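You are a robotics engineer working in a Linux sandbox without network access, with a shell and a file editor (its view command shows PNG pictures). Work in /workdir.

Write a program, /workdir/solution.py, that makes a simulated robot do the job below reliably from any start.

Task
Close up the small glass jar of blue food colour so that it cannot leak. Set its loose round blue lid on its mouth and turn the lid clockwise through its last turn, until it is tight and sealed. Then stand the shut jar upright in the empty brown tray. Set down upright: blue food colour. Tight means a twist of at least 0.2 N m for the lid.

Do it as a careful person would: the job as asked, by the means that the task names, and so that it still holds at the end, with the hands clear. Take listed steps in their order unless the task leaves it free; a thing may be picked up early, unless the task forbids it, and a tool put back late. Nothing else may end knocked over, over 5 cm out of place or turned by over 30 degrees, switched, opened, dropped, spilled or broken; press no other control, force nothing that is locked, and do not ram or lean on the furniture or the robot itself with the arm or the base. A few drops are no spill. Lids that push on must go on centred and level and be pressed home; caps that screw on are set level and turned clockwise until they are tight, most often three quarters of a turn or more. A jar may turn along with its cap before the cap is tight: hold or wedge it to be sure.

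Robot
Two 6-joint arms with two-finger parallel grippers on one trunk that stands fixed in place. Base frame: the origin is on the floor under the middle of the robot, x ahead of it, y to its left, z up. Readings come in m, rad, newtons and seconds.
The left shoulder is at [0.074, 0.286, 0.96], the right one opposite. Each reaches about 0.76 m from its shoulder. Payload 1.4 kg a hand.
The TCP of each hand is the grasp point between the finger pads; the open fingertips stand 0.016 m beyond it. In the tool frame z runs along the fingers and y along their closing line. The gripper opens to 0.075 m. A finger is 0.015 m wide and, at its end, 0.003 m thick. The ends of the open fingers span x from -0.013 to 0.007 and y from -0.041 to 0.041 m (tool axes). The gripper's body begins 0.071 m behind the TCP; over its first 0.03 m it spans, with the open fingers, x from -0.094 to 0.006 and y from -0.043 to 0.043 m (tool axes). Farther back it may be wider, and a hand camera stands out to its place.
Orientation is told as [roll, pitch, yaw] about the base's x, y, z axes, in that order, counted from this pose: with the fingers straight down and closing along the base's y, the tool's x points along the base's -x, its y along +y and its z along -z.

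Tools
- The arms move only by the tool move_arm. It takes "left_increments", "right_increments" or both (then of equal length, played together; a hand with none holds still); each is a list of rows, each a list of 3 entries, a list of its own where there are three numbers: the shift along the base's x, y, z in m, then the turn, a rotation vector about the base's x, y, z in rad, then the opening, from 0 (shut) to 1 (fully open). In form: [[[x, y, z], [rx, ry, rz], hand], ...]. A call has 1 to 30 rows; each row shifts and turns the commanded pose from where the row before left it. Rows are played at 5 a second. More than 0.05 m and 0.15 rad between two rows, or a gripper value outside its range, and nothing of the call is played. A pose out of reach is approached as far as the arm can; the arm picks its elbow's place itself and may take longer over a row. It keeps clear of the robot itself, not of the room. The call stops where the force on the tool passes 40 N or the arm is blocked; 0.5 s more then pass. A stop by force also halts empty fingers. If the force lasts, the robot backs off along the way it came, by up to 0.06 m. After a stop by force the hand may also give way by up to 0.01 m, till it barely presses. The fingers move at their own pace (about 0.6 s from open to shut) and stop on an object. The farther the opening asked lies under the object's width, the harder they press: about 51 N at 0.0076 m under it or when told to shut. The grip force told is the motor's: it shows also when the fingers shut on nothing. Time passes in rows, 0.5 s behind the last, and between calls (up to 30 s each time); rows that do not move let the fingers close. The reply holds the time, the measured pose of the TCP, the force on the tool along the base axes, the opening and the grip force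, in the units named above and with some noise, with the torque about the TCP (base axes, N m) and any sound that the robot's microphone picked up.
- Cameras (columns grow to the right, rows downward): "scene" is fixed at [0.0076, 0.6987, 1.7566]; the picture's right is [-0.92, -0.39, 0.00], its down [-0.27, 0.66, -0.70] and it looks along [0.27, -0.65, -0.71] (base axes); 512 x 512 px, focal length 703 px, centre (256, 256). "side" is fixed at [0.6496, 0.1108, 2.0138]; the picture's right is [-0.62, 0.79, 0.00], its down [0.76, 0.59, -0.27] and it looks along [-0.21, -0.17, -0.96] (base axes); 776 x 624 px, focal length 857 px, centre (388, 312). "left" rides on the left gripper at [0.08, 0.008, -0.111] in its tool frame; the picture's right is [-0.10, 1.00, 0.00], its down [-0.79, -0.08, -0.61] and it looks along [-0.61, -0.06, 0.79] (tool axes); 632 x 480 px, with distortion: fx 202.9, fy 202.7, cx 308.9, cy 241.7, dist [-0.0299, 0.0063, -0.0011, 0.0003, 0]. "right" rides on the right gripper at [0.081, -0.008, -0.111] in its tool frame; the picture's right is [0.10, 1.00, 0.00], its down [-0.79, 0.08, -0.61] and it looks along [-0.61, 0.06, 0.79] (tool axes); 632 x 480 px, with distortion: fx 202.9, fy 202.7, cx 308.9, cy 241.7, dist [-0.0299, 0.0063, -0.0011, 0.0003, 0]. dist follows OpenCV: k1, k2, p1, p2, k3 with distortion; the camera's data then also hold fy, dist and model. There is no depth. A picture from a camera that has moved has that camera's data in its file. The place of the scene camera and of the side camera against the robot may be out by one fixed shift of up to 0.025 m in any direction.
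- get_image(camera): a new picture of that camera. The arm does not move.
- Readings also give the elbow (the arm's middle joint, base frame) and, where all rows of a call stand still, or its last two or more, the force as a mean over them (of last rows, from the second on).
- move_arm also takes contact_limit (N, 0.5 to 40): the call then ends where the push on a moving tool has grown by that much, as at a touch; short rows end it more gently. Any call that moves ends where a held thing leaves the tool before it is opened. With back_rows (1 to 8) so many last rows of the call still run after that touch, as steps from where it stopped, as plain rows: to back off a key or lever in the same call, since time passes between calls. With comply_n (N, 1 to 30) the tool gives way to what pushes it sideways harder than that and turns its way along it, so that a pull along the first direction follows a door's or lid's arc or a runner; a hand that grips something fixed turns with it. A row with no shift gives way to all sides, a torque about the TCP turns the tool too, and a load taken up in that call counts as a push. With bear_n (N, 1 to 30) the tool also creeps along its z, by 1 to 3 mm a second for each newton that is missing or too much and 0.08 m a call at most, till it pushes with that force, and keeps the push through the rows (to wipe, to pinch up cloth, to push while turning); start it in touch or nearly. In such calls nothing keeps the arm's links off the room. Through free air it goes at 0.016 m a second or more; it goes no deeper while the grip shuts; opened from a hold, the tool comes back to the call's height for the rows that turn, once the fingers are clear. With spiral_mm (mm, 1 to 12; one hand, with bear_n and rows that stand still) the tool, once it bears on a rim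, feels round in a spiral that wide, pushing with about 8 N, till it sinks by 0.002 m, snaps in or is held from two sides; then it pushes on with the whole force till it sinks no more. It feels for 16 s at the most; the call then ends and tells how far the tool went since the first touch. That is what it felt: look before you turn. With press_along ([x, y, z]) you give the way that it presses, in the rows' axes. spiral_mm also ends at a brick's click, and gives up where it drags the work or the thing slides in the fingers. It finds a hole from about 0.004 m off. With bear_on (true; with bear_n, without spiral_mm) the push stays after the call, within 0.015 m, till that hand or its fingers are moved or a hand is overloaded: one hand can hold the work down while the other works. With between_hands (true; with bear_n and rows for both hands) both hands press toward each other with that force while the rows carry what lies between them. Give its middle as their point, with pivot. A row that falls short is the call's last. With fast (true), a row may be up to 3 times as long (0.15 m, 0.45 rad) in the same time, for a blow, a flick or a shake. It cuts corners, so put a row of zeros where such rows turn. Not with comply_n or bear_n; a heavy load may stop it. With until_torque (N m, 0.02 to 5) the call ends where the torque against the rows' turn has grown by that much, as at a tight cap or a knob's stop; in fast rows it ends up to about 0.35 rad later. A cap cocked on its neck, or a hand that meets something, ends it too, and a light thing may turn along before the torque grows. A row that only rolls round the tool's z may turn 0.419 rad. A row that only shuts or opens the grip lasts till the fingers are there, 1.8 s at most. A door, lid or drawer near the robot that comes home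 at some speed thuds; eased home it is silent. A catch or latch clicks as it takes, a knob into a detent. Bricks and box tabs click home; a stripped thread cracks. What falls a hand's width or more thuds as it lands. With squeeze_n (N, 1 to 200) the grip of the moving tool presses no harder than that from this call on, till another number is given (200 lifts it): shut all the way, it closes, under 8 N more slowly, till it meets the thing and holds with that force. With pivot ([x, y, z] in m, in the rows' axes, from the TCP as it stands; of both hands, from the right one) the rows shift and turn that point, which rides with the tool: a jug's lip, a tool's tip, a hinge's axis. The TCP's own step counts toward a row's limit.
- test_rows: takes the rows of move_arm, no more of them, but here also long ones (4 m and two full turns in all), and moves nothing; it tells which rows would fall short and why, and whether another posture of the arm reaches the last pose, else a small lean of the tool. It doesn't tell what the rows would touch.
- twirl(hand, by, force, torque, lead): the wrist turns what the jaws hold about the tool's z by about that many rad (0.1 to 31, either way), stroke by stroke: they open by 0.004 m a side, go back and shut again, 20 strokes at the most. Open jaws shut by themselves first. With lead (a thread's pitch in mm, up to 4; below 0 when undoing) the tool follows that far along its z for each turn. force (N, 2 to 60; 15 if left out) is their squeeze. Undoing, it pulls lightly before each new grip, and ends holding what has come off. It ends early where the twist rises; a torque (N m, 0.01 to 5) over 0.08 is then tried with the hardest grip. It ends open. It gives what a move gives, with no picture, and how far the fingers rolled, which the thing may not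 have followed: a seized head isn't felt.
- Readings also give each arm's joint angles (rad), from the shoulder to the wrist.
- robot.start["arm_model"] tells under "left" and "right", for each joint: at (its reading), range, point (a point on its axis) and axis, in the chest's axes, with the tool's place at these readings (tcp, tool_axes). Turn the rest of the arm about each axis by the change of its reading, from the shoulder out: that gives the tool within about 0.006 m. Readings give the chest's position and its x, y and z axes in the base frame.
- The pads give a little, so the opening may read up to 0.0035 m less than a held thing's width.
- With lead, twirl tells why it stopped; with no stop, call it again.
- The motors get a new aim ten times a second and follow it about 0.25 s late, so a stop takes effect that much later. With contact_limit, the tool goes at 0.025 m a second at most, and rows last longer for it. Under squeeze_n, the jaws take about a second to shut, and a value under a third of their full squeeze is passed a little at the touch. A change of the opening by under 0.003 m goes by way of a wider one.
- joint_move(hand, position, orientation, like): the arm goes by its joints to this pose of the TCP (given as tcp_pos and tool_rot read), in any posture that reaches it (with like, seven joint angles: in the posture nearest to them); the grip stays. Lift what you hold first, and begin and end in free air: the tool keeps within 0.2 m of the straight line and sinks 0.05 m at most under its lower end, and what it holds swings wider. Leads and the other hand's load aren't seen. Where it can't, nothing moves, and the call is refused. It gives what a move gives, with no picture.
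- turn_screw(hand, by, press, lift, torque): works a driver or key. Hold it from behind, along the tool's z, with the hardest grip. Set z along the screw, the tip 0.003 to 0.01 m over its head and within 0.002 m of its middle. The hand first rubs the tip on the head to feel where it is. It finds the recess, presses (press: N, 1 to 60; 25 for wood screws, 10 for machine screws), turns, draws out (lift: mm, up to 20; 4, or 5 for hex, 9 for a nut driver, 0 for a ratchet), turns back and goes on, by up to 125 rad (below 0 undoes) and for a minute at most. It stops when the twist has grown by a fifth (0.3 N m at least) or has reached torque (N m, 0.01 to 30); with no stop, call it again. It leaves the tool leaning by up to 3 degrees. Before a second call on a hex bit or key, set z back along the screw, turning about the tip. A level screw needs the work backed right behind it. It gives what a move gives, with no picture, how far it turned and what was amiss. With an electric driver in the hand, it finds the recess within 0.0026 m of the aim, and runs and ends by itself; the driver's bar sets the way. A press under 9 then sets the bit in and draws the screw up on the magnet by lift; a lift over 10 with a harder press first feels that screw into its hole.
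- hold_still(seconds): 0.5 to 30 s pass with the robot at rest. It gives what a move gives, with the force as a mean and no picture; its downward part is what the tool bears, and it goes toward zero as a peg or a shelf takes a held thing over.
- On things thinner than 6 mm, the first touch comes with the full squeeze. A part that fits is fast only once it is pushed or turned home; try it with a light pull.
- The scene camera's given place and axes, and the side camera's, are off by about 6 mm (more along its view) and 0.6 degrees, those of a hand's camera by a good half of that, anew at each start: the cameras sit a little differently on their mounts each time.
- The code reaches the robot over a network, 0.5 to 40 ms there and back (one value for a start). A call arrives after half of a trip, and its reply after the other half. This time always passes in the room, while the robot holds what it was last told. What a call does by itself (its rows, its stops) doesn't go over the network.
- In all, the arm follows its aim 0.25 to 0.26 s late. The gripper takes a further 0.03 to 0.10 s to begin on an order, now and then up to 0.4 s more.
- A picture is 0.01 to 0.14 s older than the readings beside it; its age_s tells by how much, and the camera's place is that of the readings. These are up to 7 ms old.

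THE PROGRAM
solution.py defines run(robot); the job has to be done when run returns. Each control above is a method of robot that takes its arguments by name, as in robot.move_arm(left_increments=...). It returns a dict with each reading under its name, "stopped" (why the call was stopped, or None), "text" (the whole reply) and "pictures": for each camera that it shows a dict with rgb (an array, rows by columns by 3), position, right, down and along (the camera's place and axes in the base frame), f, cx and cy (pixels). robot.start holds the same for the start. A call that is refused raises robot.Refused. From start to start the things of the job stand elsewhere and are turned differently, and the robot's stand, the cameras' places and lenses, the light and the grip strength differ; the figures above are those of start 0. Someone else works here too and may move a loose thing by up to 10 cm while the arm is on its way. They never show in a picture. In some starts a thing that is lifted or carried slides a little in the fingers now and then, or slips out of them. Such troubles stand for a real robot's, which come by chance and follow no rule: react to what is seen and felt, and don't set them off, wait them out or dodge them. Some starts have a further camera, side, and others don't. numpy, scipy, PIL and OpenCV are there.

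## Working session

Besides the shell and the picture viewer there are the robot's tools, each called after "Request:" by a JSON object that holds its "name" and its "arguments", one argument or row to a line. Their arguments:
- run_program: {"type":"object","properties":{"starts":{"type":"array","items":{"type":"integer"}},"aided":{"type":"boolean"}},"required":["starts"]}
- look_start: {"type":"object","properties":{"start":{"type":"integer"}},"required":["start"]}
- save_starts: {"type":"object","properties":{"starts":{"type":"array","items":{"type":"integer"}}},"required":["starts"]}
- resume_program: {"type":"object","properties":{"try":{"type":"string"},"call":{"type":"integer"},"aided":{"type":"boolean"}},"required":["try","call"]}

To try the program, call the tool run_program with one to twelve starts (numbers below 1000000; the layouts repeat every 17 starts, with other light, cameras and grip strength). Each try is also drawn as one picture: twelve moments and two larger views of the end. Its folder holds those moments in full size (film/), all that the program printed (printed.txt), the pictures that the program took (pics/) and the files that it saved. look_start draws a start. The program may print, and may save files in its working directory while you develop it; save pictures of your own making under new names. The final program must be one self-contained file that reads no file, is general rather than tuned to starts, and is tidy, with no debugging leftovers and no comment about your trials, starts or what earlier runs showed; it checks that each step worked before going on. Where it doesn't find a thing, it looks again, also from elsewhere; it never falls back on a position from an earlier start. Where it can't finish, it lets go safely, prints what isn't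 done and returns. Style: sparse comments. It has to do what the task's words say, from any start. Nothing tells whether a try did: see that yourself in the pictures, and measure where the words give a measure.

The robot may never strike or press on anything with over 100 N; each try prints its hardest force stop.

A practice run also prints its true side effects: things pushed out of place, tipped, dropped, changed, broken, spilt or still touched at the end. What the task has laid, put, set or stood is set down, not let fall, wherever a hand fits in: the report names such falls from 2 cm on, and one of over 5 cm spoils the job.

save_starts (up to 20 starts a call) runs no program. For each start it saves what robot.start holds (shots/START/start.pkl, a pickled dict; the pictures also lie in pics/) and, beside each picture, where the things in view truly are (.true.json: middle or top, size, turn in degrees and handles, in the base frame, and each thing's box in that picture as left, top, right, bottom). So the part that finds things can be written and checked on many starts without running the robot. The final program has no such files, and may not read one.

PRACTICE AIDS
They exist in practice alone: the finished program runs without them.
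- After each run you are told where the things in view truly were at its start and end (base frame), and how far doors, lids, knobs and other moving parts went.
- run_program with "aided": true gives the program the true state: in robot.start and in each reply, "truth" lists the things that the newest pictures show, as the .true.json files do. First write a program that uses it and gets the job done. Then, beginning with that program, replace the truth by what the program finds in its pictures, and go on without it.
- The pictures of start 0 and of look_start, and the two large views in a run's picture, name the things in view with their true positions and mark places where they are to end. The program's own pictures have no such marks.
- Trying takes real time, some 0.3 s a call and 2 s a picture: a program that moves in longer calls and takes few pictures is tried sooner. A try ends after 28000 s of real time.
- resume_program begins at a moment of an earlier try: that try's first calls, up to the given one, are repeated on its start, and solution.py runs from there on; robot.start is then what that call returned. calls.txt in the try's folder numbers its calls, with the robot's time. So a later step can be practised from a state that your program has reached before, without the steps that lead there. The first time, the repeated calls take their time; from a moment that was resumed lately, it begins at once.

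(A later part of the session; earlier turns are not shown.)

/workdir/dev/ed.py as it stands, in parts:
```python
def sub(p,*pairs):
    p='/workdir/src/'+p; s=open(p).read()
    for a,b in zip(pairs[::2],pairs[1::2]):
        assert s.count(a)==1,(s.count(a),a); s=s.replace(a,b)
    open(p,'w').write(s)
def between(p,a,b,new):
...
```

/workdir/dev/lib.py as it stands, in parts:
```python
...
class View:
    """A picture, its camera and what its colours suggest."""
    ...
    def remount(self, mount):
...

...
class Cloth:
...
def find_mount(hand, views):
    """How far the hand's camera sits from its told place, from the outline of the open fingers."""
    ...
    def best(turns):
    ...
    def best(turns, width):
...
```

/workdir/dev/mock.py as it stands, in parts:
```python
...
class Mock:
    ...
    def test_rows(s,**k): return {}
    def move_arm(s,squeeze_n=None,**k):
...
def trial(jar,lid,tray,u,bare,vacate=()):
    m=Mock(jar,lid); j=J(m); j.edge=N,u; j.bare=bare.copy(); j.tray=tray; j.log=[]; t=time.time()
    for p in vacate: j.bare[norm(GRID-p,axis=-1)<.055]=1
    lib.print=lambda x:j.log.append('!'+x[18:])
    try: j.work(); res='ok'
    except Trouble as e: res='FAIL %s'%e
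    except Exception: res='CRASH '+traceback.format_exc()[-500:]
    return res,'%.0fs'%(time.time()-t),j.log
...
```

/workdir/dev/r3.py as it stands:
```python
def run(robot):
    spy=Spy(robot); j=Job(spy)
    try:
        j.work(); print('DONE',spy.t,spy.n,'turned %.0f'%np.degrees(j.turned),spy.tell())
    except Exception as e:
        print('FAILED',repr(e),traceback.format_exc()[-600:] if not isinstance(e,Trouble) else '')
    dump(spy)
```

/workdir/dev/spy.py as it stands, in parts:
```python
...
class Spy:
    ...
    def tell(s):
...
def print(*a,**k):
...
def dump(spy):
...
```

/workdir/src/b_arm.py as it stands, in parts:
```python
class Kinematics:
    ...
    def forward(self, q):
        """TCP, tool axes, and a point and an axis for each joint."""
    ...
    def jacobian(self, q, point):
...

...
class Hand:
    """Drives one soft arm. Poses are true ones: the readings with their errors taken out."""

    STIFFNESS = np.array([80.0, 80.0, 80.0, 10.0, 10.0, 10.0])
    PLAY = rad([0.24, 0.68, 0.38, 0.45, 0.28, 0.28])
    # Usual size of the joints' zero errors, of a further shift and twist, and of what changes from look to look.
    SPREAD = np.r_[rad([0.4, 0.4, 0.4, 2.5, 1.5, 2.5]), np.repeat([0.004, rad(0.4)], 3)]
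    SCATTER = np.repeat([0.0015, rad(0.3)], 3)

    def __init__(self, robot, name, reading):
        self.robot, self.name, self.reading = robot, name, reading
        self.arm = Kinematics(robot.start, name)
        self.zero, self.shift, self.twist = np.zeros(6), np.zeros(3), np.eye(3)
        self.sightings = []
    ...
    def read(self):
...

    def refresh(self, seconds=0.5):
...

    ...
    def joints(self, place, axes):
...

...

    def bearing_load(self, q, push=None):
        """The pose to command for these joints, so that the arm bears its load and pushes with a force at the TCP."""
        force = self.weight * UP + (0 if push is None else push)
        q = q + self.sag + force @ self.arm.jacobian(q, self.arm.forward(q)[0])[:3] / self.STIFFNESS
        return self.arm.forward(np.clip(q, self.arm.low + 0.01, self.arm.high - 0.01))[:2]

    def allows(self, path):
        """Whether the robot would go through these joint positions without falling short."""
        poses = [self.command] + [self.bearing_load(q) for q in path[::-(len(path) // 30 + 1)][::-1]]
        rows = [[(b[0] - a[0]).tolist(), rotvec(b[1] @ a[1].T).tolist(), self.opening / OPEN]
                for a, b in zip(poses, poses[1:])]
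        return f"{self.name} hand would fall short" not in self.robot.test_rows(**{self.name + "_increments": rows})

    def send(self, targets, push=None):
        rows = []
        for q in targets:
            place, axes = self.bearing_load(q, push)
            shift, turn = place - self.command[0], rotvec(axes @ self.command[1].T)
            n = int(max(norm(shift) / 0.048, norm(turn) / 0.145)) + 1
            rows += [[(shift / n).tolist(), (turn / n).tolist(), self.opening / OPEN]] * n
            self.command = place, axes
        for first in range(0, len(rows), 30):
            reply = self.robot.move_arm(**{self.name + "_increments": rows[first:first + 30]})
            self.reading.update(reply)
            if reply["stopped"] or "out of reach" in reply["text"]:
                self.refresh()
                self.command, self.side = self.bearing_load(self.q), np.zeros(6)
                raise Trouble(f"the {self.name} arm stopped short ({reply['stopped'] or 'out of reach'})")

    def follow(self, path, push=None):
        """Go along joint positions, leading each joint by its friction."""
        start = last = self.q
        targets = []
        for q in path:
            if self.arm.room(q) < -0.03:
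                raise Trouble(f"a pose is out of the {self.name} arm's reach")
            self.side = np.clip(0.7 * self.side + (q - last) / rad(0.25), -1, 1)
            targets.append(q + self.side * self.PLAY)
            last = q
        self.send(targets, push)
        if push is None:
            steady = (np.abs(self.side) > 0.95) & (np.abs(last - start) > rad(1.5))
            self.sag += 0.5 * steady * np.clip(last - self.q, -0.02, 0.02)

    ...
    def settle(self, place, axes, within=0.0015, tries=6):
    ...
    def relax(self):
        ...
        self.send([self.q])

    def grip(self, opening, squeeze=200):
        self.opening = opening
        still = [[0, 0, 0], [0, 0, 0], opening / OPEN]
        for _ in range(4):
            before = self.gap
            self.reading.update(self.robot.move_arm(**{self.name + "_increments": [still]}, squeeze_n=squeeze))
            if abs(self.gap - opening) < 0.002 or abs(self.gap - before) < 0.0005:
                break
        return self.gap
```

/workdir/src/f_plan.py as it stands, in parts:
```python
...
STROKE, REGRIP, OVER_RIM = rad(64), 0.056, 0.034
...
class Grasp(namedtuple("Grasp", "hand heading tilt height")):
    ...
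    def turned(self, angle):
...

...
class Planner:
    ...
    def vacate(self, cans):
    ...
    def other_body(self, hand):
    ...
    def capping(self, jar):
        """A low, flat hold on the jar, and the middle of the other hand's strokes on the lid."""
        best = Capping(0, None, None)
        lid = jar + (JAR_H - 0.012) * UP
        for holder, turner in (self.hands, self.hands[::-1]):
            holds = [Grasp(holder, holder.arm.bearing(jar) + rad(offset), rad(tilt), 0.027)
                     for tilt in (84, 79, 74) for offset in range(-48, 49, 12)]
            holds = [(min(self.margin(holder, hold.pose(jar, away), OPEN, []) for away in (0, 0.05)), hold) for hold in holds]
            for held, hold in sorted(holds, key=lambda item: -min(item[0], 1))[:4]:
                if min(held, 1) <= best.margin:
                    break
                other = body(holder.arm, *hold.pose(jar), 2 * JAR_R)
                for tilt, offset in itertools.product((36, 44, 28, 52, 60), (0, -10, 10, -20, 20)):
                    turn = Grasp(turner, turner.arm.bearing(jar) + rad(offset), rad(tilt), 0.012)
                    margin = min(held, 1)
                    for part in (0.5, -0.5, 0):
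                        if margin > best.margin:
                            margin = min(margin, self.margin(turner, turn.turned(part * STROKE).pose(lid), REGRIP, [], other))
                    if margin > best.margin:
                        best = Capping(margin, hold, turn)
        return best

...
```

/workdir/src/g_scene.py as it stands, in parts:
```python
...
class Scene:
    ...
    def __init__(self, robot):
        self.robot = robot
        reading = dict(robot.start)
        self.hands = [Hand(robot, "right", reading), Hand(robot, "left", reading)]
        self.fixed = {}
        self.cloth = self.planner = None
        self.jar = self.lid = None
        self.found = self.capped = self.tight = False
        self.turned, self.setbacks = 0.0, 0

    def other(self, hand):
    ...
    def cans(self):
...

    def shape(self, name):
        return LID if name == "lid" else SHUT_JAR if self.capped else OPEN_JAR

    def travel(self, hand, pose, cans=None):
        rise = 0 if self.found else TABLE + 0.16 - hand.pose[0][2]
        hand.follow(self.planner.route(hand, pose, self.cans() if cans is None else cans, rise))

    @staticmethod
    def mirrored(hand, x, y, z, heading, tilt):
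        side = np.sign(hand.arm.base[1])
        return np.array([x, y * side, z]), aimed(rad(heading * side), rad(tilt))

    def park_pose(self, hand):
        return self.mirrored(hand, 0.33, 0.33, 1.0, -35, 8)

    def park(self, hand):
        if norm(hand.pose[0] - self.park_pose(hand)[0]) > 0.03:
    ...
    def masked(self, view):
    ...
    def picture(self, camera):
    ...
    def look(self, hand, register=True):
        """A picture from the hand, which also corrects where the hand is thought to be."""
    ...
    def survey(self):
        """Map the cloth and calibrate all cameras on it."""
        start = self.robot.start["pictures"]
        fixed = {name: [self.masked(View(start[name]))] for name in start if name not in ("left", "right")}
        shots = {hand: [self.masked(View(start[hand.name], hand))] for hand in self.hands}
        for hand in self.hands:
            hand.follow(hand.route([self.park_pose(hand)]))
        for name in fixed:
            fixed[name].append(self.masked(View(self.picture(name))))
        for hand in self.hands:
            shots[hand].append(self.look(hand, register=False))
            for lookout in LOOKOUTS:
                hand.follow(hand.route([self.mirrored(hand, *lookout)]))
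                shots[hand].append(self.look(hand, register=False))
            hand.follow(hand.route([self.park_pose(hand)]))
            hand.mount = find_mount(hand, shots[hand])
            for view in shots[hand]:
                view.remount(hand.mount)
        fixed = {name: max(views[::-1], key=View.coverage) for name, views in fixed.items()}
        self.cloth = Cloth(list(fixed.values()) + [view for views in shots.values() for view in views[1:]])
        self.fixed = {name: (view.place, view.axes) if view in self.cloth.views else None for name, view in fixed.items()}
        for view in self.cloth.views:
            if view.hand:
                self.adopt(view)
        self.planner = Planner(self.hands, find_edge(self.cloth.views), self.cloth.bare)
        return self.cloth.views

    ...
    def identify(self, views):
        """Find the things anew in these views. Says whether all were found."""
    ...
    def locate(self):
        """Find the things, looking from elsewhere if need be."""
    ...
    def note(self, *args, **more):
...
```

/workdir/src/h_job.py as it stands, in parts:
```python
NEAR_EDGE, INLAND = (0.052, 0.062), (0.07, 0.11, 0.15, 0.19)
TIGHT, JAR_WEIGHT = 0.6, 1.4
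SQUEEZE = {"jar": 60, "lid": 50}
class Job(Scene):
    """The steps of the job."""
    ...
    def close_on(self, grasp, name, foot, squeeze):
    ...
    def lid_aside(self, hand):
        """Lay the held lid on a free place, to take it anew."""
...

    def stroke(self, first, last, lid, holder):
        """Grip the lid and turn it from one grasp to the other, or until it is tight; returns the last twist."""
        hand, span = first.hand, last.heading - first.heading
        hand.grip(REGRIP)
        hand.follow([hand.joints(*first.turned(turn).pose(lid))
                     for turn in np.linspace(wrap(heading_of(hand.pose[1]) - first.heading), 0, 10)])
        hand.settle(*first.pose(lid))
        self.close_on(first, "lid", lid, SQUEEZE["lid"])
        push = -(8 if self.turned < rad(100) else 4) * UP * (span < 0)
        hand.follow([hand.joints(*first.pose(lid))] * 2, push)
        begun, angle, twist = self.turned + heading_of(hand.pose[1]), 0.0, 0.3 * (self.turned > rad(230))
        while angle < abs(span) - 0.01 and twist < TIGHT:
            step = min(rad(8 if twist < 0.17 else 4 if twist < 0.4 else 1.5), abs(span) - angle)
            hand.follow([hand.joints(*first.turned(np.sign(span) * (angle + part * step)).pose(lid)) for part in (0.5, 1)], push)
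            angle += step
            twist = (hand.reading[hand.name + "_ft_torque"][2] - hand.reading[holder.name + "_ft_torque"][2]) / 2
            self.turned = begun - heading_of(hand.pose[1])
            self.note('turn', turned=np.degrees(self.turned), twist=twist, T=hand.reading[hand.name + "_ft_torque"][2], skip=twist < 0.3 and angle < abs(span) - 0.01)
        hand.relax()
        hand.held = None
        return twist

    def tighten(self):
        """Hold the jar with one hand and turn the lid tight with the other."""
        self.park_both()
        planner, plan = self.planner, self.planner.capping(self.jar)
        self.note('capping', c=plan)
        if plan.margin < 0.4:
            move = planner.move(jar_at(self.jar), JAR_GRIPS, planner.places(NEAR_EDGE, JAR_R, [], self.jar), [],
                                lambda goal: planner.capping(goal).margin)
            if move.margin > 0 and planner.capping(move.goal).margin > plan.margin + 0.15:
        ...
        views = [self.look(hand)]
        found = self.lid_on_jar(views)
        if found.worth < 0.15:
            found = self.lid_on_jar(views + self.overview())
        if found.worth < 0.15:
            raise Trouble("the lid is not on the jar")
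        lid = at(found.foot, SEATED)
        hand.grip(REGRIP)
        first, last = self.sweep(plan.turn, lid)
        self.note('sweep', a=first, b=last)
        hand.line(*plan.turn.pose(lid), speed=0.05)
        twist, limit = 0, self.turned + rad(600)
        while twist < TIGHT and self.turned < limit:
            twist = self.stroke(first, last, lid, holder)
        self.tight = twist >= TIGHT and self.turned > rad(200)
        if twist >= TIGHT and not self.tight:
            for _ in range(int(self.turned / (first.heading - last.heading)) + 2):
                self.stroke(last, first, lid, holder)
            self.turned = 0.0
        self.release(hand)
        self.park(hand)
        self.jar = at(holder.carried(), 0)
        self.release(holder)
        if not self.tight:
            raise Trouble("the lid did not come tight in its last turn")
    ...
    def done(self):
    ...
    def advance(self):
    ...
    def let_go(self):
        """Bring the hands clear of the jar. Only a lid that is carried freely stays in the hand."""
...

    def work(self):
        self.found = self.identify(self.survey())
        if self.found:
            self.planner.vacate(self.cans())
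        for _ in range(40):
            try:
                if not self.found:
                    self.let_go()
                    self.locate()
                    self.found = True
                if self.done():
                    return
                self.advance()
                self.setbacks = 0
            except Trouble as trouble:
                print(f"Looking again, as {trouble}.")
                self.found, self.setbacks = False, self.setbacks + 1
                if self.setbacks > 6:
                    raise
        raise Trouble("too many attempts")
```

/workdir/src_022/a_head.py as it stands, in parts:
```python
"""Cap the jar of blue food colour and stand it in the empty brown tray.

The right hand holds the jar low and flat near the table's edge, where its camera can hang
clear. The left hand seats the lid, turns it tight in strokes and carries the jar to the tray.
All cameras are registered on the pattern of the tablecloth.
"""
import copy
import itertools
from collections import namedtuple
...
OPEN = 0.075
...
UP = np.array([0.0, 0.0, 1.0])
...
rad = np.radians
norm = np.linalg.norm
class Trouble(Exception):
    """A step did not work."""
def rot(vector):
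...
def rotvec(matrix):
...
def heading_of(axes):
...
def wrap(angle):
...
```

```bash
cd /workdir; cat > dev/e.py <<'E'
from ed import *
between('b_arm.py','    def bearing_load(self','    def follow(self','''    def bearing_load(self, q, push=None):
        """The pose to command for these joints, so that the arm bears its load and pushes with a force at the TCP."""
        rates = self.arm.jacobian(q, self.arm.forward(q)[0])[:3]
        lead = (self.weight * UP + (0 if push is None else push)) @ rates / self.STIFFNESS
        q = q + self.sag + lead * self.MOST_LEAD / max(norm(rates @ lead), self.MOST_LEAD)
        return self.arm.forward(np.clip(q, self.arm.low + 0.01, self.arm.high - 0.01))[:2]

    def rows(self, poses):
        return {self.name + "_increments": [[(b[0] - a[0]).tolist(), rotvec(b[1] @ a[1].T).tolist(), self.opening / OPEN]
                                            for a, b in zip(poses, poses[1:])]}

    def allows(self, path):
        """Whether the robot would go through these joint positions without falling short."""
        poses = [self.command] + [self.bearing_load(q) for q in path[::-(len(path) // 30 + 1)][::-1]]
        return f"{self.name} hand would fall short" not in self.robot.test_rows(**self.rows(poses))

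    def send(self, targets, push=None):
        poses = [self.command]
        for q in targets:
            (place, axes), end = poses[-1], self.bearing_load(q, push)
            shift, turn = end[0] - place, rotvec(end[1] @ axes.T)
            n = int(max(norm(shift) / 0.048, norm(turn) / 0.145)) + 1
            poses += [(place + t * shift, rot(t * turn) @ axes) for t in np.arange(1, n) / n] + [end]
        for first in range(0, len(poses) - 1, 30):
            part = poses[first:first + 31]
            reply = self.robot.move_arm(**self.rows(part))
            self.reading.update(reply)
            self.command = part[-1]
            if reply["stopped"] or "out of reach" in reply["text"]:
                self.refresh()
                self.command, self.side = self.bearing_load(self.q), np.zeros(6)
                raise Trouble(f"the {self.name} arm stopped short ({reply['stopped'] or 'out of reach'})")

''')
sub('b_arm.py','''10.0, 10.0, 10.0])
''','''10.0, 10.0, 10.0])
    MOST_LEAD = 0.055
''','''        still = [[0, 0, 0], [0, 0, 0], opening / OPEN]
''','','''**{self.name + "_increments": [still]}, squeeze_n''','''**self.rows([self.command] * 2), squeeze_n''')
sub('f_plan.py','''                    for part in (0.5, -0.5, 0):
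                        if margin > best.margin:
                            margin = min(margin, self.margin(turner, turn.turned(part * STROKE).pose(lid), REGRIP, [], other))
''','''                    for part, spare in ((0.3, 0), (-0.3, 0), (0, 0), (0.5, 0.3), (-0.5, 0.3)):
                        if margin > best.margin:
                            pose = turn.turned(part * STROKE).pose(lid)
                            margin = min(margin, spare + max(self.margin(turner, pose, REGRIP, [], other), 0.15 if spare else -9))
''','''    @staticmethod
    def raised(''','''    def sweep(self, middle, lid):
        """The first and last grasp of the widest stroke that is clear and keeps the elbow bent."""
        hand, other = middle.hand, self.other_body(middle.hand)
        for first, last in sorted(itertools.product((0.5, 0.3, 0.1, -0.1), (-0.5, -0.3, -0.1, 0.1)),
                                  key=lambda ends: ends[1] - ends[0])[:10]:
            poses = [middle.turned(turn).pose(lid - 0.003 * UP) for turn in STROKE * np.linspace(first + 0.06, last - 0.06, 14)]
            path = [hand.joints(*pose) for pose in poses]
            if (min(self.margin(hand, pose, REGRIP, [], other) for pose in poses[1:-1]) > 0
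                    and min(q[2] for q in path) > rad(22) and hand.allows(path)):
                return middle.turned(first * STROKE), middle.turned(last * STROKE)
        raise Trouble("the hands have no room for each other")

    @staticmethod
    def raised(''')
between('h_job.py','''    @staticmethod
    def sweep(''','    def tighten(self)','''    def stroke(self, first, last, lid, holder):
        """Grip the lid and turn it from one grasp to the other; says whether it came tight."""
        hand, span = first.hand, last.heading - first.heading
        hand.grip(REGRIP)
        hand.follow([hand.joints(*first.turned(turn).pose(lid))
                     for turn in np.linspace(wrap(heading_of(hand.pose[1]) - first.heading), 0, 12)])
        hand.settle(*first.pose(lid))
        self.close_on(first, "lid", lid, SQUEEZE["lid"])
        push = -(8 if self.turned < rad(100) else 4) * UP * (span < 0)
        hand.follow([hand.joints(*first.pose(lid))] * 2, push)
        angle, twist, tight = 0.0, FIRM * (self.turned > rad(230)), False
        while angle < abs(span) - 0.01 and not tight:
            step = min(rad(8 if twist < 0.17 else 4 if twist < 0.4 else 1.5), abs(span) - angle)
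            before = heading_of(hand.pose[1])
            hand.follow([hand.joints(*first.turned(np.sign(span) * (angle + part * step)).pose(lid)) for part in (0.5, 1)], push)
            angle += step
            twist = (hand.reading[hand.name + "_ft_torque"][2] - hand.reading[holder.name + "_ft_torque"][2]) / 2
            self.turned += wrap(before - heading_of(hand.pose[1]))
            self.firmly = self.firmly + step if twist > FIRM else max(self.firmly - step, 0)
            # A twist that stays firm without growing means that the lid is home and a grip is slipping.
            tight = twist >= TIGHT or self.firmly > rad(28)
            self.note('turn', turned=np.degrees(self.turned), twist=twist, T=hand.reading[hand.name + "_ft_torque"][2], skip=twist < 0.27 and angle < abs(span) - 0.01)
        hand.relax()
        hand.held = None
        return tight

''')
sub('h_job.py','self.sweep(plan.turn, lid)','planner.sweep(plan.turn, lid)','''        twist, limit = 0, self.turned + rad(600)
        while twist < TIGHT and self.turned < limit:
            twist = self.stroke(first, last, lid, holder)
        self.tight = twist >= TIGHT and self.turned > rad(200)
        if twist >= TIGHT and not self.tight:
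''','''        stuck, limit, self.firmly = False, self.turned + rad(600), 0.0
        while not stuck and self.turned < limit:
            stuck = self.stroke(first, last, lid, holder)
        self.tight = stuck and self.turned > rad(180)
        if stuck and not self.tight:
''','TIGHT, JAR_WEIGHT = 0.6, 1.4','FIRM, TIGHT, JAR_WEIGHT = 0.27, 0.6, 1.4')
between('h_job.py','    def work(self)',None,'''    def work(self):
        """Take the next step until the job is done; after a setback, let go and look anew."""
        for _ in range(40):
            try:
                if not self.planner:
                    self.found = self.identify(self.survey())
                if not self.found:
                    self.let_go()
                    self.locate()
                    self.found = True
                if self.done():
                    return
                self.planner.vacate(self.cans())
                self.advance()
                self.setbacks = 0
            except self.failures as trouble:
                print(f"Looking again, as {trouble}.")
                self.found, self.setbacks = False, self.setbacks + 1
                if self.setbacks > 7:
                    break
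        self.give_up()

    def give_up(self):
        """Put down what the hands hold, take them clear and tell what is not done."""
        def lay_lid_down():
            for hand in self.hands:
                if hand.held and hand.held.name == "lid":
                    self.lid_aside(hand)

        for step in (self.let_go, lay_lid_down, self.park_both) if self.planner else ():
            try:
                step()
            except self.failures as trouble:
                print(f"Could not clear the hands, as {trouble}.")
        steps = (("setting the lid on the jar", self.capped), ("turning the lid tight", self.tight),
                 ("standing the jar in the tray", self.done()))
        print("Not done: " + (", ".join(name for name, done in steps if not done) or "the last check") + ".")


''')
sub('g_scene.py','''        self.turned, self.setbacks = 0.0, 0
''','''        self.turned = self.firmly = 0.0
        self.setbacks, self.failures = 0, (Trouble, robot.Refused, ValueError)
''','''        start = self.robot.start["pictures"]
        fixed = {name: [self.masked(View(start[name]))] for name in start if name not in ("left", "right")}
        shots = {hand: [self.masked(View(start[hand.name], hand))] for hand in self.hands}
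''','''        fixed = {name: [self.masked(View(self.picture(name)))]
                 for name in self.robot.start["pictures"] if name not in ("left", "right")}
        shots = {hand: [self.look(hand, register=False)] for hand in self.hands}
''','''            hand.mount = find_mount(hand, shots[hand])
            for view in shots[hand]:
                view.remount(hand.mount)
''','''            error = find_mount(hand, shots[hand])
            hand.mount = hand.mount + error
            for view in shots[hand]:
                view.remount(error)
''')
open('/workdir/src/z_run.py','w').write('''def run(robot):
    Job(robot).work()
''')
between('a_head.py','"""Cap the jar','import copy','''"""Cap the jar of blue food colour and stand it in the empty brown tray.

All cameras, and with them the arms, are calibrated on the pattern of the tablecloth. One hand
sets the lid on the jar's mouth. The jar is then held low and flat near the table's edge, where
the holding hand's camera hangs clear, while the other hand turns the lid tight in strokes.
Last, the jar is carried low into the tray and set down by touch.
"""
''')
open('/workdir/dev/final.sh','w').write('''cd /workdir; cat src/*.py | python3 -c "
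import sys,re
s=sys.stdin.read()
s=s.replace('\\n    def note(self, *args, **more):\\n        pass\\n','')
s=re.sub(r'(?m)^ *self\\\\.note\\\\(.*\\\\n','',s)
sys.stdout.write(s)" > ${1:-solution.py}
''')
open('/workdir/dev/r3.py','w').write('''def run(robot):
    spy=Spy(robot); j=Job(spy)
    try:
        j.work(); print('DONE' if j.done() else 'FAILED',spy.t,spy.n,'turned %.0f'%np.degrees(j.turned),spy.tell())
    except Exception as e:
        print('CRASH',repr(e),traceback.format_exc()[-600:])
    dump(spy)
''')
s=open('/workdir/dev/mock.py').read()
s=s.replace("try: j.work(); res='ok'","try: j.work(); res='ok' if j.done() else 'FAIL'")
open('/workdir/dev/mock.py','w').write(s)
E
python3 dev/e.py; sh dev/mk.sh dev/r3.py; sh dev/final.sh /tmp/final.py; python3 -c "
import ast;s=open('/tmp/final.py').read();ast.parse(s);print(len(s.split('\n')),'note' in s, max(map(len,s.split('\n'))))"; OMP_NUM_THREADS=1 timeout 500 python3 dev/mock.py base | sed 's/seating ([^)]*)//g' | cut -c1-230
```

```text
1728 False 131
0 ok 1s  capping (0.50 r+65/84 l-56/52) shift jar (0.90 r+17/48 r+75/48 [273 127] 0.03)
1 ok 2s  capping (0.00 r+54/79 l-50/28) shift jar (0.81 r+42/48 r+43/48 [428  39] 0.01) capping (0.83 r+91/84 l-45/36) shift jar (0.90 l-35/48 l-60/48 [336 244] 0.03)
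2 ok 2s  capping (0.00 - -) shift jar (0.78 r+25/48 r+26/48 [541 -60] 0.01) capping (0.80 r+74/84 l-57/52) shift jar (0.90 r+26/48 r+51/48 [420 143] 0.03)
3 ok 2s  capping (0.00 - -) shift jar (0.79 r+23/48 r+19/48 [ 488 -148] 0.01) capping (0.80 r+67/84 l-66/60) shift jar (0.90 r+19/48 r+51/48 [390 112] 0.03)
4 ok 3s  shift jar (0.73 r+15/48 r+19/48 [ 488 -149] 0.01)  capping (0.80 r+67/84 l-66/60) shift jar (0.90 r+19/48 r+58/48 [320 110] 0.03)
5 ok 2s  capping (0.00 - -) shift jar (0.83 r+39/48 r+29/48 [516 -49] 0.01) capping (0.83 r+77/84 l-57/36) shift jar (0.90 r+29/48 r+60/48 [345 191] 0.03)
6 ok 2s  capping (0.13 r+61/79 l-59/44) shift jar (0.82 r+25/48 r+25/48 [506 -95] 0.01) capping (0.82 r+73/84 l-62/44) shift jar (0.90 r+25/48 r+64/48 [288 164] 0.03)
7 ok 2s  capping (0.00 - -) shift jar (0.76 r+21/48 r+19/48 [ 488 -148] 0.01) capping (0.80 r+67/84 l-66/60) shift jar (0.90 r+19/48 r+61/48 [301 135] 0.03)
8 ok 2s  capping (0.00 - -) shift jar (0.82 r+32/48 r+27/48 [488 -78] 0.01) capping (0.82 r+75/84 l-61/36) shift jar (0.90 r+27/48 r+56/48 [368 149] 0.03)
9 ok 2s  capping (0.00 - -) shift jar (0.83 r+35/48 r+32/48 [418 -77] 0.01) capping (0.83 r+80/84 l-57/36) shift jar (0.84 r+56/56 r+144/56 [219 204] 0.03)
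10 ok 1s  capping (0.82 r+76/84 l-57/44) shift jar (0.90 r+28/48 r+57/48 [383 204] 0.03)
11 ok 2s  capping (0.00 - -) shift jar (0.82 r+26/48 r+25/48 [506 -95] 0.01) capping (0.82 r+73/84 l-62/44) shift jar (0.90 r+25/48 r+63/48 [296 173] 0.03)
12 ok 3s  capping (0.00 - -) shift jar (0.69 r+8/48 r+19/48 [ 481 -156] 0.01) capping (0.81 r+67/84 l-67/60) shift jar (0.90 r+19/48 r+57/48 [358 158] 0.03)
13 ok 2s  capping (0.00 - -) shift jar (0.80 r+39/48 r+19/48 [ 488 -148] 0.01) capping (0.80 r+67/84 l-66/60) shift jar (0.90 r+19/48 r+131/48 [228 177] 0.03)
14 ok 3s  shift jar (0.32 r+12/62 r+21/62 [ 516 -120] 0.03)  capping (0.62 r+69/84 l-53/44) shift jar (0.90 r+21/48 r+43/48 [448  62] 0.03)
15 ok 2s  shift jar (0.79 l-22/62 l+12/62 [523 -42] 0.01)  capping (0.83 r+77/84 l-56/36) shift jar (0.90 r+29/48 r+50/48 [431 147] 0.03)
16 ok 1s  capping (0.45 r+65/79 l-70/44) shift jar (0.90 r+17/48 r+64/48 [289 168] 0.03)
```

```bash
cd /workdir; ls; wc -l src/*.py; cat src/f_plan.py
```

```text
dev
mont.py
pics
runs
shots
solution.py
src
src_015
src_018
src_022
start0
summ.py
v
   73 src/a_head.py
  260 src/b_arm.py
   47 src/c_shape.py
  301 src/d_see.py
  198 src/e_find.py
  263 src/f_plan.py
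  251 src/g_scene.py
  350 src/h_job.py
    2 src/z_run.py
 1745 total
Can = namedtuple("Can", "foot radius height")
Move = namedtuple("Move", "margin take give goal lift")
Capping = namedtuple("Capping", "margin hold turn")
STROKE, REGRIP, OVER_RIM = rad(64), 0.056, 0.034


def way_out(axes):
    """The direction in which a hand leaves what it held."""
    return 0.15 * UP - level(heading_of(axes)) if axes[2, 2] > -np.cos(rad(71)) else 0.25 * UP - axes[:, 2]


class Grasp(namedtuple("Grasp", "hand heading tilt height")):
    """The pads meet an upright thing's axis at this height above its foot."""

    def pose(self, foot, away=0.0):
        """The hand's pose on the thing, or drawn away from it."""
        axes = aimed(self.heading, self.tilt)
        return foot + self.height * UP - axes @ PAD + away * way_out(axes), axes

    def turned(self, angle):
        return self._replace(heading=self.heading + angle)


def jar_at(foot):
    return Can(foot, JAR_R, JAR_H + 0.012)


def lid_at(foot):
    return Can(foot, LID_R, LID_H)


LID_GRIPS = [(rad(tilt), 0.0145) for tilt in (30, 36, 24, 42, 16, 47)] + [(rad(51), 0.016)]
JAR_GRIPS = [(rad(tilt), height) for tilt, height in ((48, 0.05), (40, 0.05), (56, 0.052), (62, 0.057), (67, 0.062),
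                                                     (30, 0.052))]


class Planner:
    """Chooses grasps and places. A margin of 1 is ample; below 0 something touches or is out of reach."""

    def __init__(self, hands, edge, bare):
        self.hands, self.edge, self.bare = hands, edge, bare
        self.tray = None

    def to_tray(self, points):
        middle, turn = self.tray
        return (points - middle) @ about(2, turn)

    def off_tray(self, points):
        return box_distance(self.to_tray(points), np.r_[TRAY_HALF, TRAY_RIM])

    def inside(self, place):
        """How far inside the tray's rim a place is."""
        return -box_distance(self.to_tray(place)[:2], TRAY_HALF)

    def ground(self, place):
        return at(place, TRAY_FLOOR if self.tray is not None and self.inside(place) > 0 else 0)

    def vacate(self, cans):
        for can in cans:
            self.bare[norm(GRID - can.foot, axis=-1) < 2.5 * can.radius] = 1

    def inland(self, points):
        return points @ self.edge[0] - self.edge[1]

    def by_edge(self, depth, along):
        normal, distance = self.edge
        return at(normal * (distance + depth) + np.cross(normal, UP) * along, 0)

    def other_body(self, hand):
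        other = next(other for other in self.hands if other is not hand)
        return body(other.arm, *other.pose, other.gap)

    def margin(self, hand, pose, gap, cans, other=None):
        room = hand.arm.room(hand.joints(*pose)) / 0.16
        if room < 0:
            return room
        centres, radii = body(hand.arm, *pose, gap)
        tips = 0.02 * (radii < 0.0045)
        table = box_distance(np.c_[self.inland(centres) - 1, centres[:, 2] - TABLE + 1], 1) + tips
        gaps = [table, box_distance(centres - PLATE_MIDDLE, PLATE_HALF) - 0.005]
        gaps += [can_distance(centres, *can) for can in cans]
        if self.tray is not None:
            gaps.append(self.off_tray(centres))
        if other is not None:
            gaps.append((cdist(centres, other[0]) - other[1] - ARM_ROOM[:, None] - ARM_ROOM).min(axis=1))
        return min(room, (np.min(gaps, axis=0) - radii).min() / 0.016)

    def best_grasp(self, hand, grip, foot, cans, aways=(0, 0.035, 0.07)):
        """The best heading for a tilt and height."""
        best, other = (-1, None), self.other_body(hand)
        bearing = hand.arm.bearing(foot)
        for offset in rad([0, 12, -12, 24, -24, 36, -36, 48, -48, 60, -60, 72, -72]):
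            grasp = Grasp(hand, bearing + offset, *grip)
            margin = 1.2 - 0.25 * abs(offset)
            for away in aways:
                if margin > best[0]:
                    margin = min(margin, self.margin(hand, grasp.pose(foot, away), OPEN, cans, other) - 0.1 * abs(offset))
            if margin > best[0]:
                best = margin, grasp
        return best

    def carry(self, take, give, start, goal, lift):
        """Grasps and foot places along a level carry."""
        count = int(max(norm(goal - start) / 0.015, abs(give.heading - take.heading) / 0.08)) + 3
        for t in np.linspace(0, 1, count):
            yield take.turned(t * (give.heading - take.heading)), at(start + t * (goal - start), lift)

    def carry_margin(self, take, give, thing, goal, lift, cans):
        margin, other = 9, self.other_body(take.hand)
        for grasp, foot in self.carry(take, give, thing.foot, goal, lift):
            gaps = [box_distance(foot + thing.height / 2 * UP - PLATE_MIDDLE, PLATE_HALF + [0, 0, 0.1]) - thing.radius]
            gaps += [max(norm((foot - can.foot)[:2]) - can.radius - thing.radius, foot[2] - can.foot[2] - can.height)
                     for can in cans]
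            gaps.append(max(self.off_tray(at(foot, 0)) - thing.radius, foot[2] - TABLE - TRAY_RIM))
            margin = min(margin, min(gaps) / 0.012, self.margin(take.hand, grasp.pose(foot), 2 * thing.radius, cans, other))
        return margin

    def move(self, thing, grips, goals, cans, worth=lambda goal: 1, lifts=(0.012, OVER_RIM)):
        """The best way to bring a thing to one of the goals, which come in order of preference."""
        takes = [self.best_grasp(hand, grip, thing.foot, cans) for grip in grips for hand in self.hands]
        takes = sorted((item for item in takes if item[0] > 0), key=lambda item: -min(item[0], 0.9))
        best = Move(0, None, None, None, None)
        for rank, goal in enumerate(goals if takes else []):
            limit = min(takes[0][0], 0.9) - 0.01 * rank
            if limit > best.margin:
                limit = min(limit, worth(goal) - 0.01 * rank)
            for margin, take in takes:
                if min(margin, limit) <= best.margin + 0.03:
                    break
                given, give = self.best_grasp(take.hand, take[2:], goal, cans)
                for lift in lifts:
                    total = min(margin, given, limit) - 10 * (lift - lifts[0])
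                    if total > best.margin:
                        total = min(total, self.carry_margin(take, give, thing, goal, lift, cans))
                    if total > best.margin:
                        best = Move(total, take, give, goal, lift)
        return best

    def seating(self, jar, lid):
        """The best way to bring the lid over the jar's mouth."""
        best = Move(0, None, None, None, None)
        mouth = jar + JAR_H * UP
        for rank, (grip, hand) in enumerate(itertools.product(LID_GRIPS, self.hands)):
            given, give = self.best_grasp(hand, grip, mouth, [], (0, 0.06))
            if min(given, 1 - 0.03 * rank) > best.margin:
                taken, take = self.best_grasp(hand, grip, lid, [jar_at(jar)])
                margin = min(given, taken, 1 - 0.03 * rank)
                if margin > best.margin:
                    best = Move(margin, take, give, mouth, JAR_H + 0.02)
        return best

    def capping(self, jar):
        """A low, flat hold on the jar, and the middle of the other hand's strokes on the lid."""
        best = Capping(0, None, None)
        lid = jar + (JAR_H - 0.012) * UP
        for holder, turner in (self.hands, self.hands[::-1]):
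            holds = [Grasp(holder, holder.arm.bearing(jar) + rad(offset), rad(tilt), 0.027)
                     for tilt in (84, 79, 74) for offset in range(-48, 49, 12)]
            holds = [(min(self.margin(holder, hold.pose(jar, away), OPEN, []) for away in (0, 0.05)), hold) for hold in holds]
            for held, hold in sorted(holds, key=lambda item: -min(item[0], 1))[:4]:
                if min(held, 1) <= best.margin:
                    break
                other = body(holder.arm, *hold.pose(jar), 2 * JAR_R)
                for tilt, offset in itertools.product((36, 44, 28, 52, 60), (0, -10, 10, -20, 20)):
                    turn = Grasp(turner, turner.arm.bearing(jar) + rad(offset), rad(tilt), 0.012)
                    margin = min(held, 1)
                    for part, spare in ((0.3, 0), (-0.3, 0), (0, 0), (0.5, 0.3), (-0.5, 0.3)):
                        if margin > best.margin:
                            pose = turn.turned(part * STROKE).pose(lid)
                            margin = min(margin, spare + max(self.margin(turner, pose, REGRIP, [], other), 0.15 if spare else -9))
                    if margin > best.margin:
                        best = Capping(margin, hold, turn)
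        return best

    def sweep(self, middle, lid):
        """The first and last grasp of the widest stroke that is clear and keeps the elbow bent."""
        hand, other = middle.hand, self.other_body(middle.hand)
        for first, last in sorted(itertools.product((0.5, 0.3, 0.1, -0.1), (-0.5, -0.3, -0.1, 0.1)),
                                  key=lambda ends: ends[1] - ends[0])[:10]:
            poses = [middle.turned(turn).pose(lid - 0.003 * UP) for turn in STROKE * np.linspace(first + 0.06, last - 0.06, 14)]
            path = [hand.joints(*pose) for pose in poses]
            if (min(self.margin(hand, pose, REGRIP, [], other) for pose in poses[1:-1]) > 0
                    and min(q[2] for q in path) > rad(22) and hand.allows(path)):
                return middle.turned(first * STROKE), middle.turned(last * STROKE)
        raise Trouble("the hands have no room for each other")

    @staticmethod
    def raised(hand, place, axes, rise):
        """The pose lifted, and drawn in as far as the arm's reach needs."""
        for back in np.arange(0, 0.2, 0.02):
            lifted = place + rise * UP - back * level(hand.arm.bearing(place)), axes
            if rise == 0 or hand.arm.room(hand.joints(*lifted)) > 0.08:
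                break
        return lifted

    @staticmethod
    def drawn_back(hand):
        place, axes = hand.pose
        for away in (0.07, 0.055, 0.04, 0.02, 0):
            pose = place + away * way_out(axes), axes
            if hand.arm.room(hand.joints(*pose)) > 0:
                break
        return pose

    def route(self, hand, pose, cans, least=0):
        """A clear path to the pose: straight by the joints, or raised at either end."""
        other, best = self.other_body(hand), (-9, None)
        ends = min(self.margin(hand, end, hand.gap, cans, other) for end in (hand.pose, pose))
        for first, last in sorted(itertools.product((0, 0.05, 0.1, 0.17), repeat=2),
                                  key=lambda rises: sum(rises) + 3 * max(least - rises[0], 0)):
            path = hand.route([self.raised(hand, *end, rise) for end, rise in ((hand.pose, first), (pose, last)) if rise] + [pose])
            margin = min(self.margin(hand, hand.pose_at(q), hand.gap, cans, other) for q in path)
            if margin > max(best[0] + 0.05, min(0, ends - 0.1)) and hand.allows(path):
                best = margin, path
            if best[0] > min(1.3, ends - 0.1):
                break
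        if best[1] is None:
            raise Trouble(f"the {hand.name} arm has no clear way")
        return best[1]

    def lookout(self, hand, target, heading, cans):
        """A high pose from which the hand's camera sees the target."""
        other = self.other_body(hand)
        for back, offset in itertools.product(np.arange(0.02, 0.3, 0.02), (1, 0.5, 0)):
            way = hand.arm.bearing(target) + offset * wrap(heading - hand.arm.bearing(target))
            for tilt in (rad(25), rad(35), rad(12)):
                pose = at(target - back * level(way), 0.165), aimed(way, tilt)
                if self.margin(hand, pose, OPEN, cans, other) > 0.9:
                    return pose
        raise Trouble(f"the {hand.name} hand has no place to look from")

    def side_view(self, hand, mouth, heading, cans):
        """A pose from which the hand's camera sees the jar's mouth across the other hand's heading."""
        other, best = self.other_body(hand), (-9, None)
        for offset, back, tilt in itertools.product(range(-48, 49, 12), (0.07, 0.1, 0.14, 0.19, 0.25), (28, 40, 15)):
            way = hand.arm.bearing(mouth) + rad(offset)
            worth = abs(np.sin(way - heading)) - 3 * back - 0.002 * (abs(offset) + abs(tilt - 28))
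            pose = mouth - back * level(way) + 0.035 * UP, aimed(way, rad(tilt))
            if worth > best[0] and self.margin(hand, pose, OPEN, cans, other) > 1:
                best = worth, pose
        return best[1]

    def is_free(self, place, radius, cans):
        i, j = cell(place).round().astype(int)
        size = int(radius / CELL) + 2
        return (size <= min(i, j) and max(i, j) < CELLS - size and self.inland(place) > radius + 0.03
                and self.bare[i - size:i + size, j - size:j + size].mean() > 0.8 and self.off_tray(place) > radius + 0.02
                and all(norm((place - can.foot)[:2]) > can.radius + radius + 0.03 for can in cans))

    def places(self, depths, radius, cans, near):
        """Free places at these distances from the edge, the nearest first."""
        places = [self.by_edge(depth, along) for depth in depths for along in np.arange(-0.8, 0.8, 0.025)]
        places = [place for place in places if self.is_free(place, radius, cans)
                  and all(norm((place - hand.arm.base)[:2]) < 0.78 for hand in self.hands)]
        return sorted(places, key=lambda place: norm(place - near))

    def in_tray(self):
        """Places well inside the tray, the middle first."""
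        middle, turn = self.tray
        inside = np.array([[x, y, TRAY_FLOOR] for x in np.linspace(-0.05, 0.05, 5) for y in np.linspace(-0.09, 0.09, 7)])
        return list(middle + inside[np.argsort(norm(inside[:, :2] / TRAY_HALF, axis=1))] @ about(2, turn).T)
```

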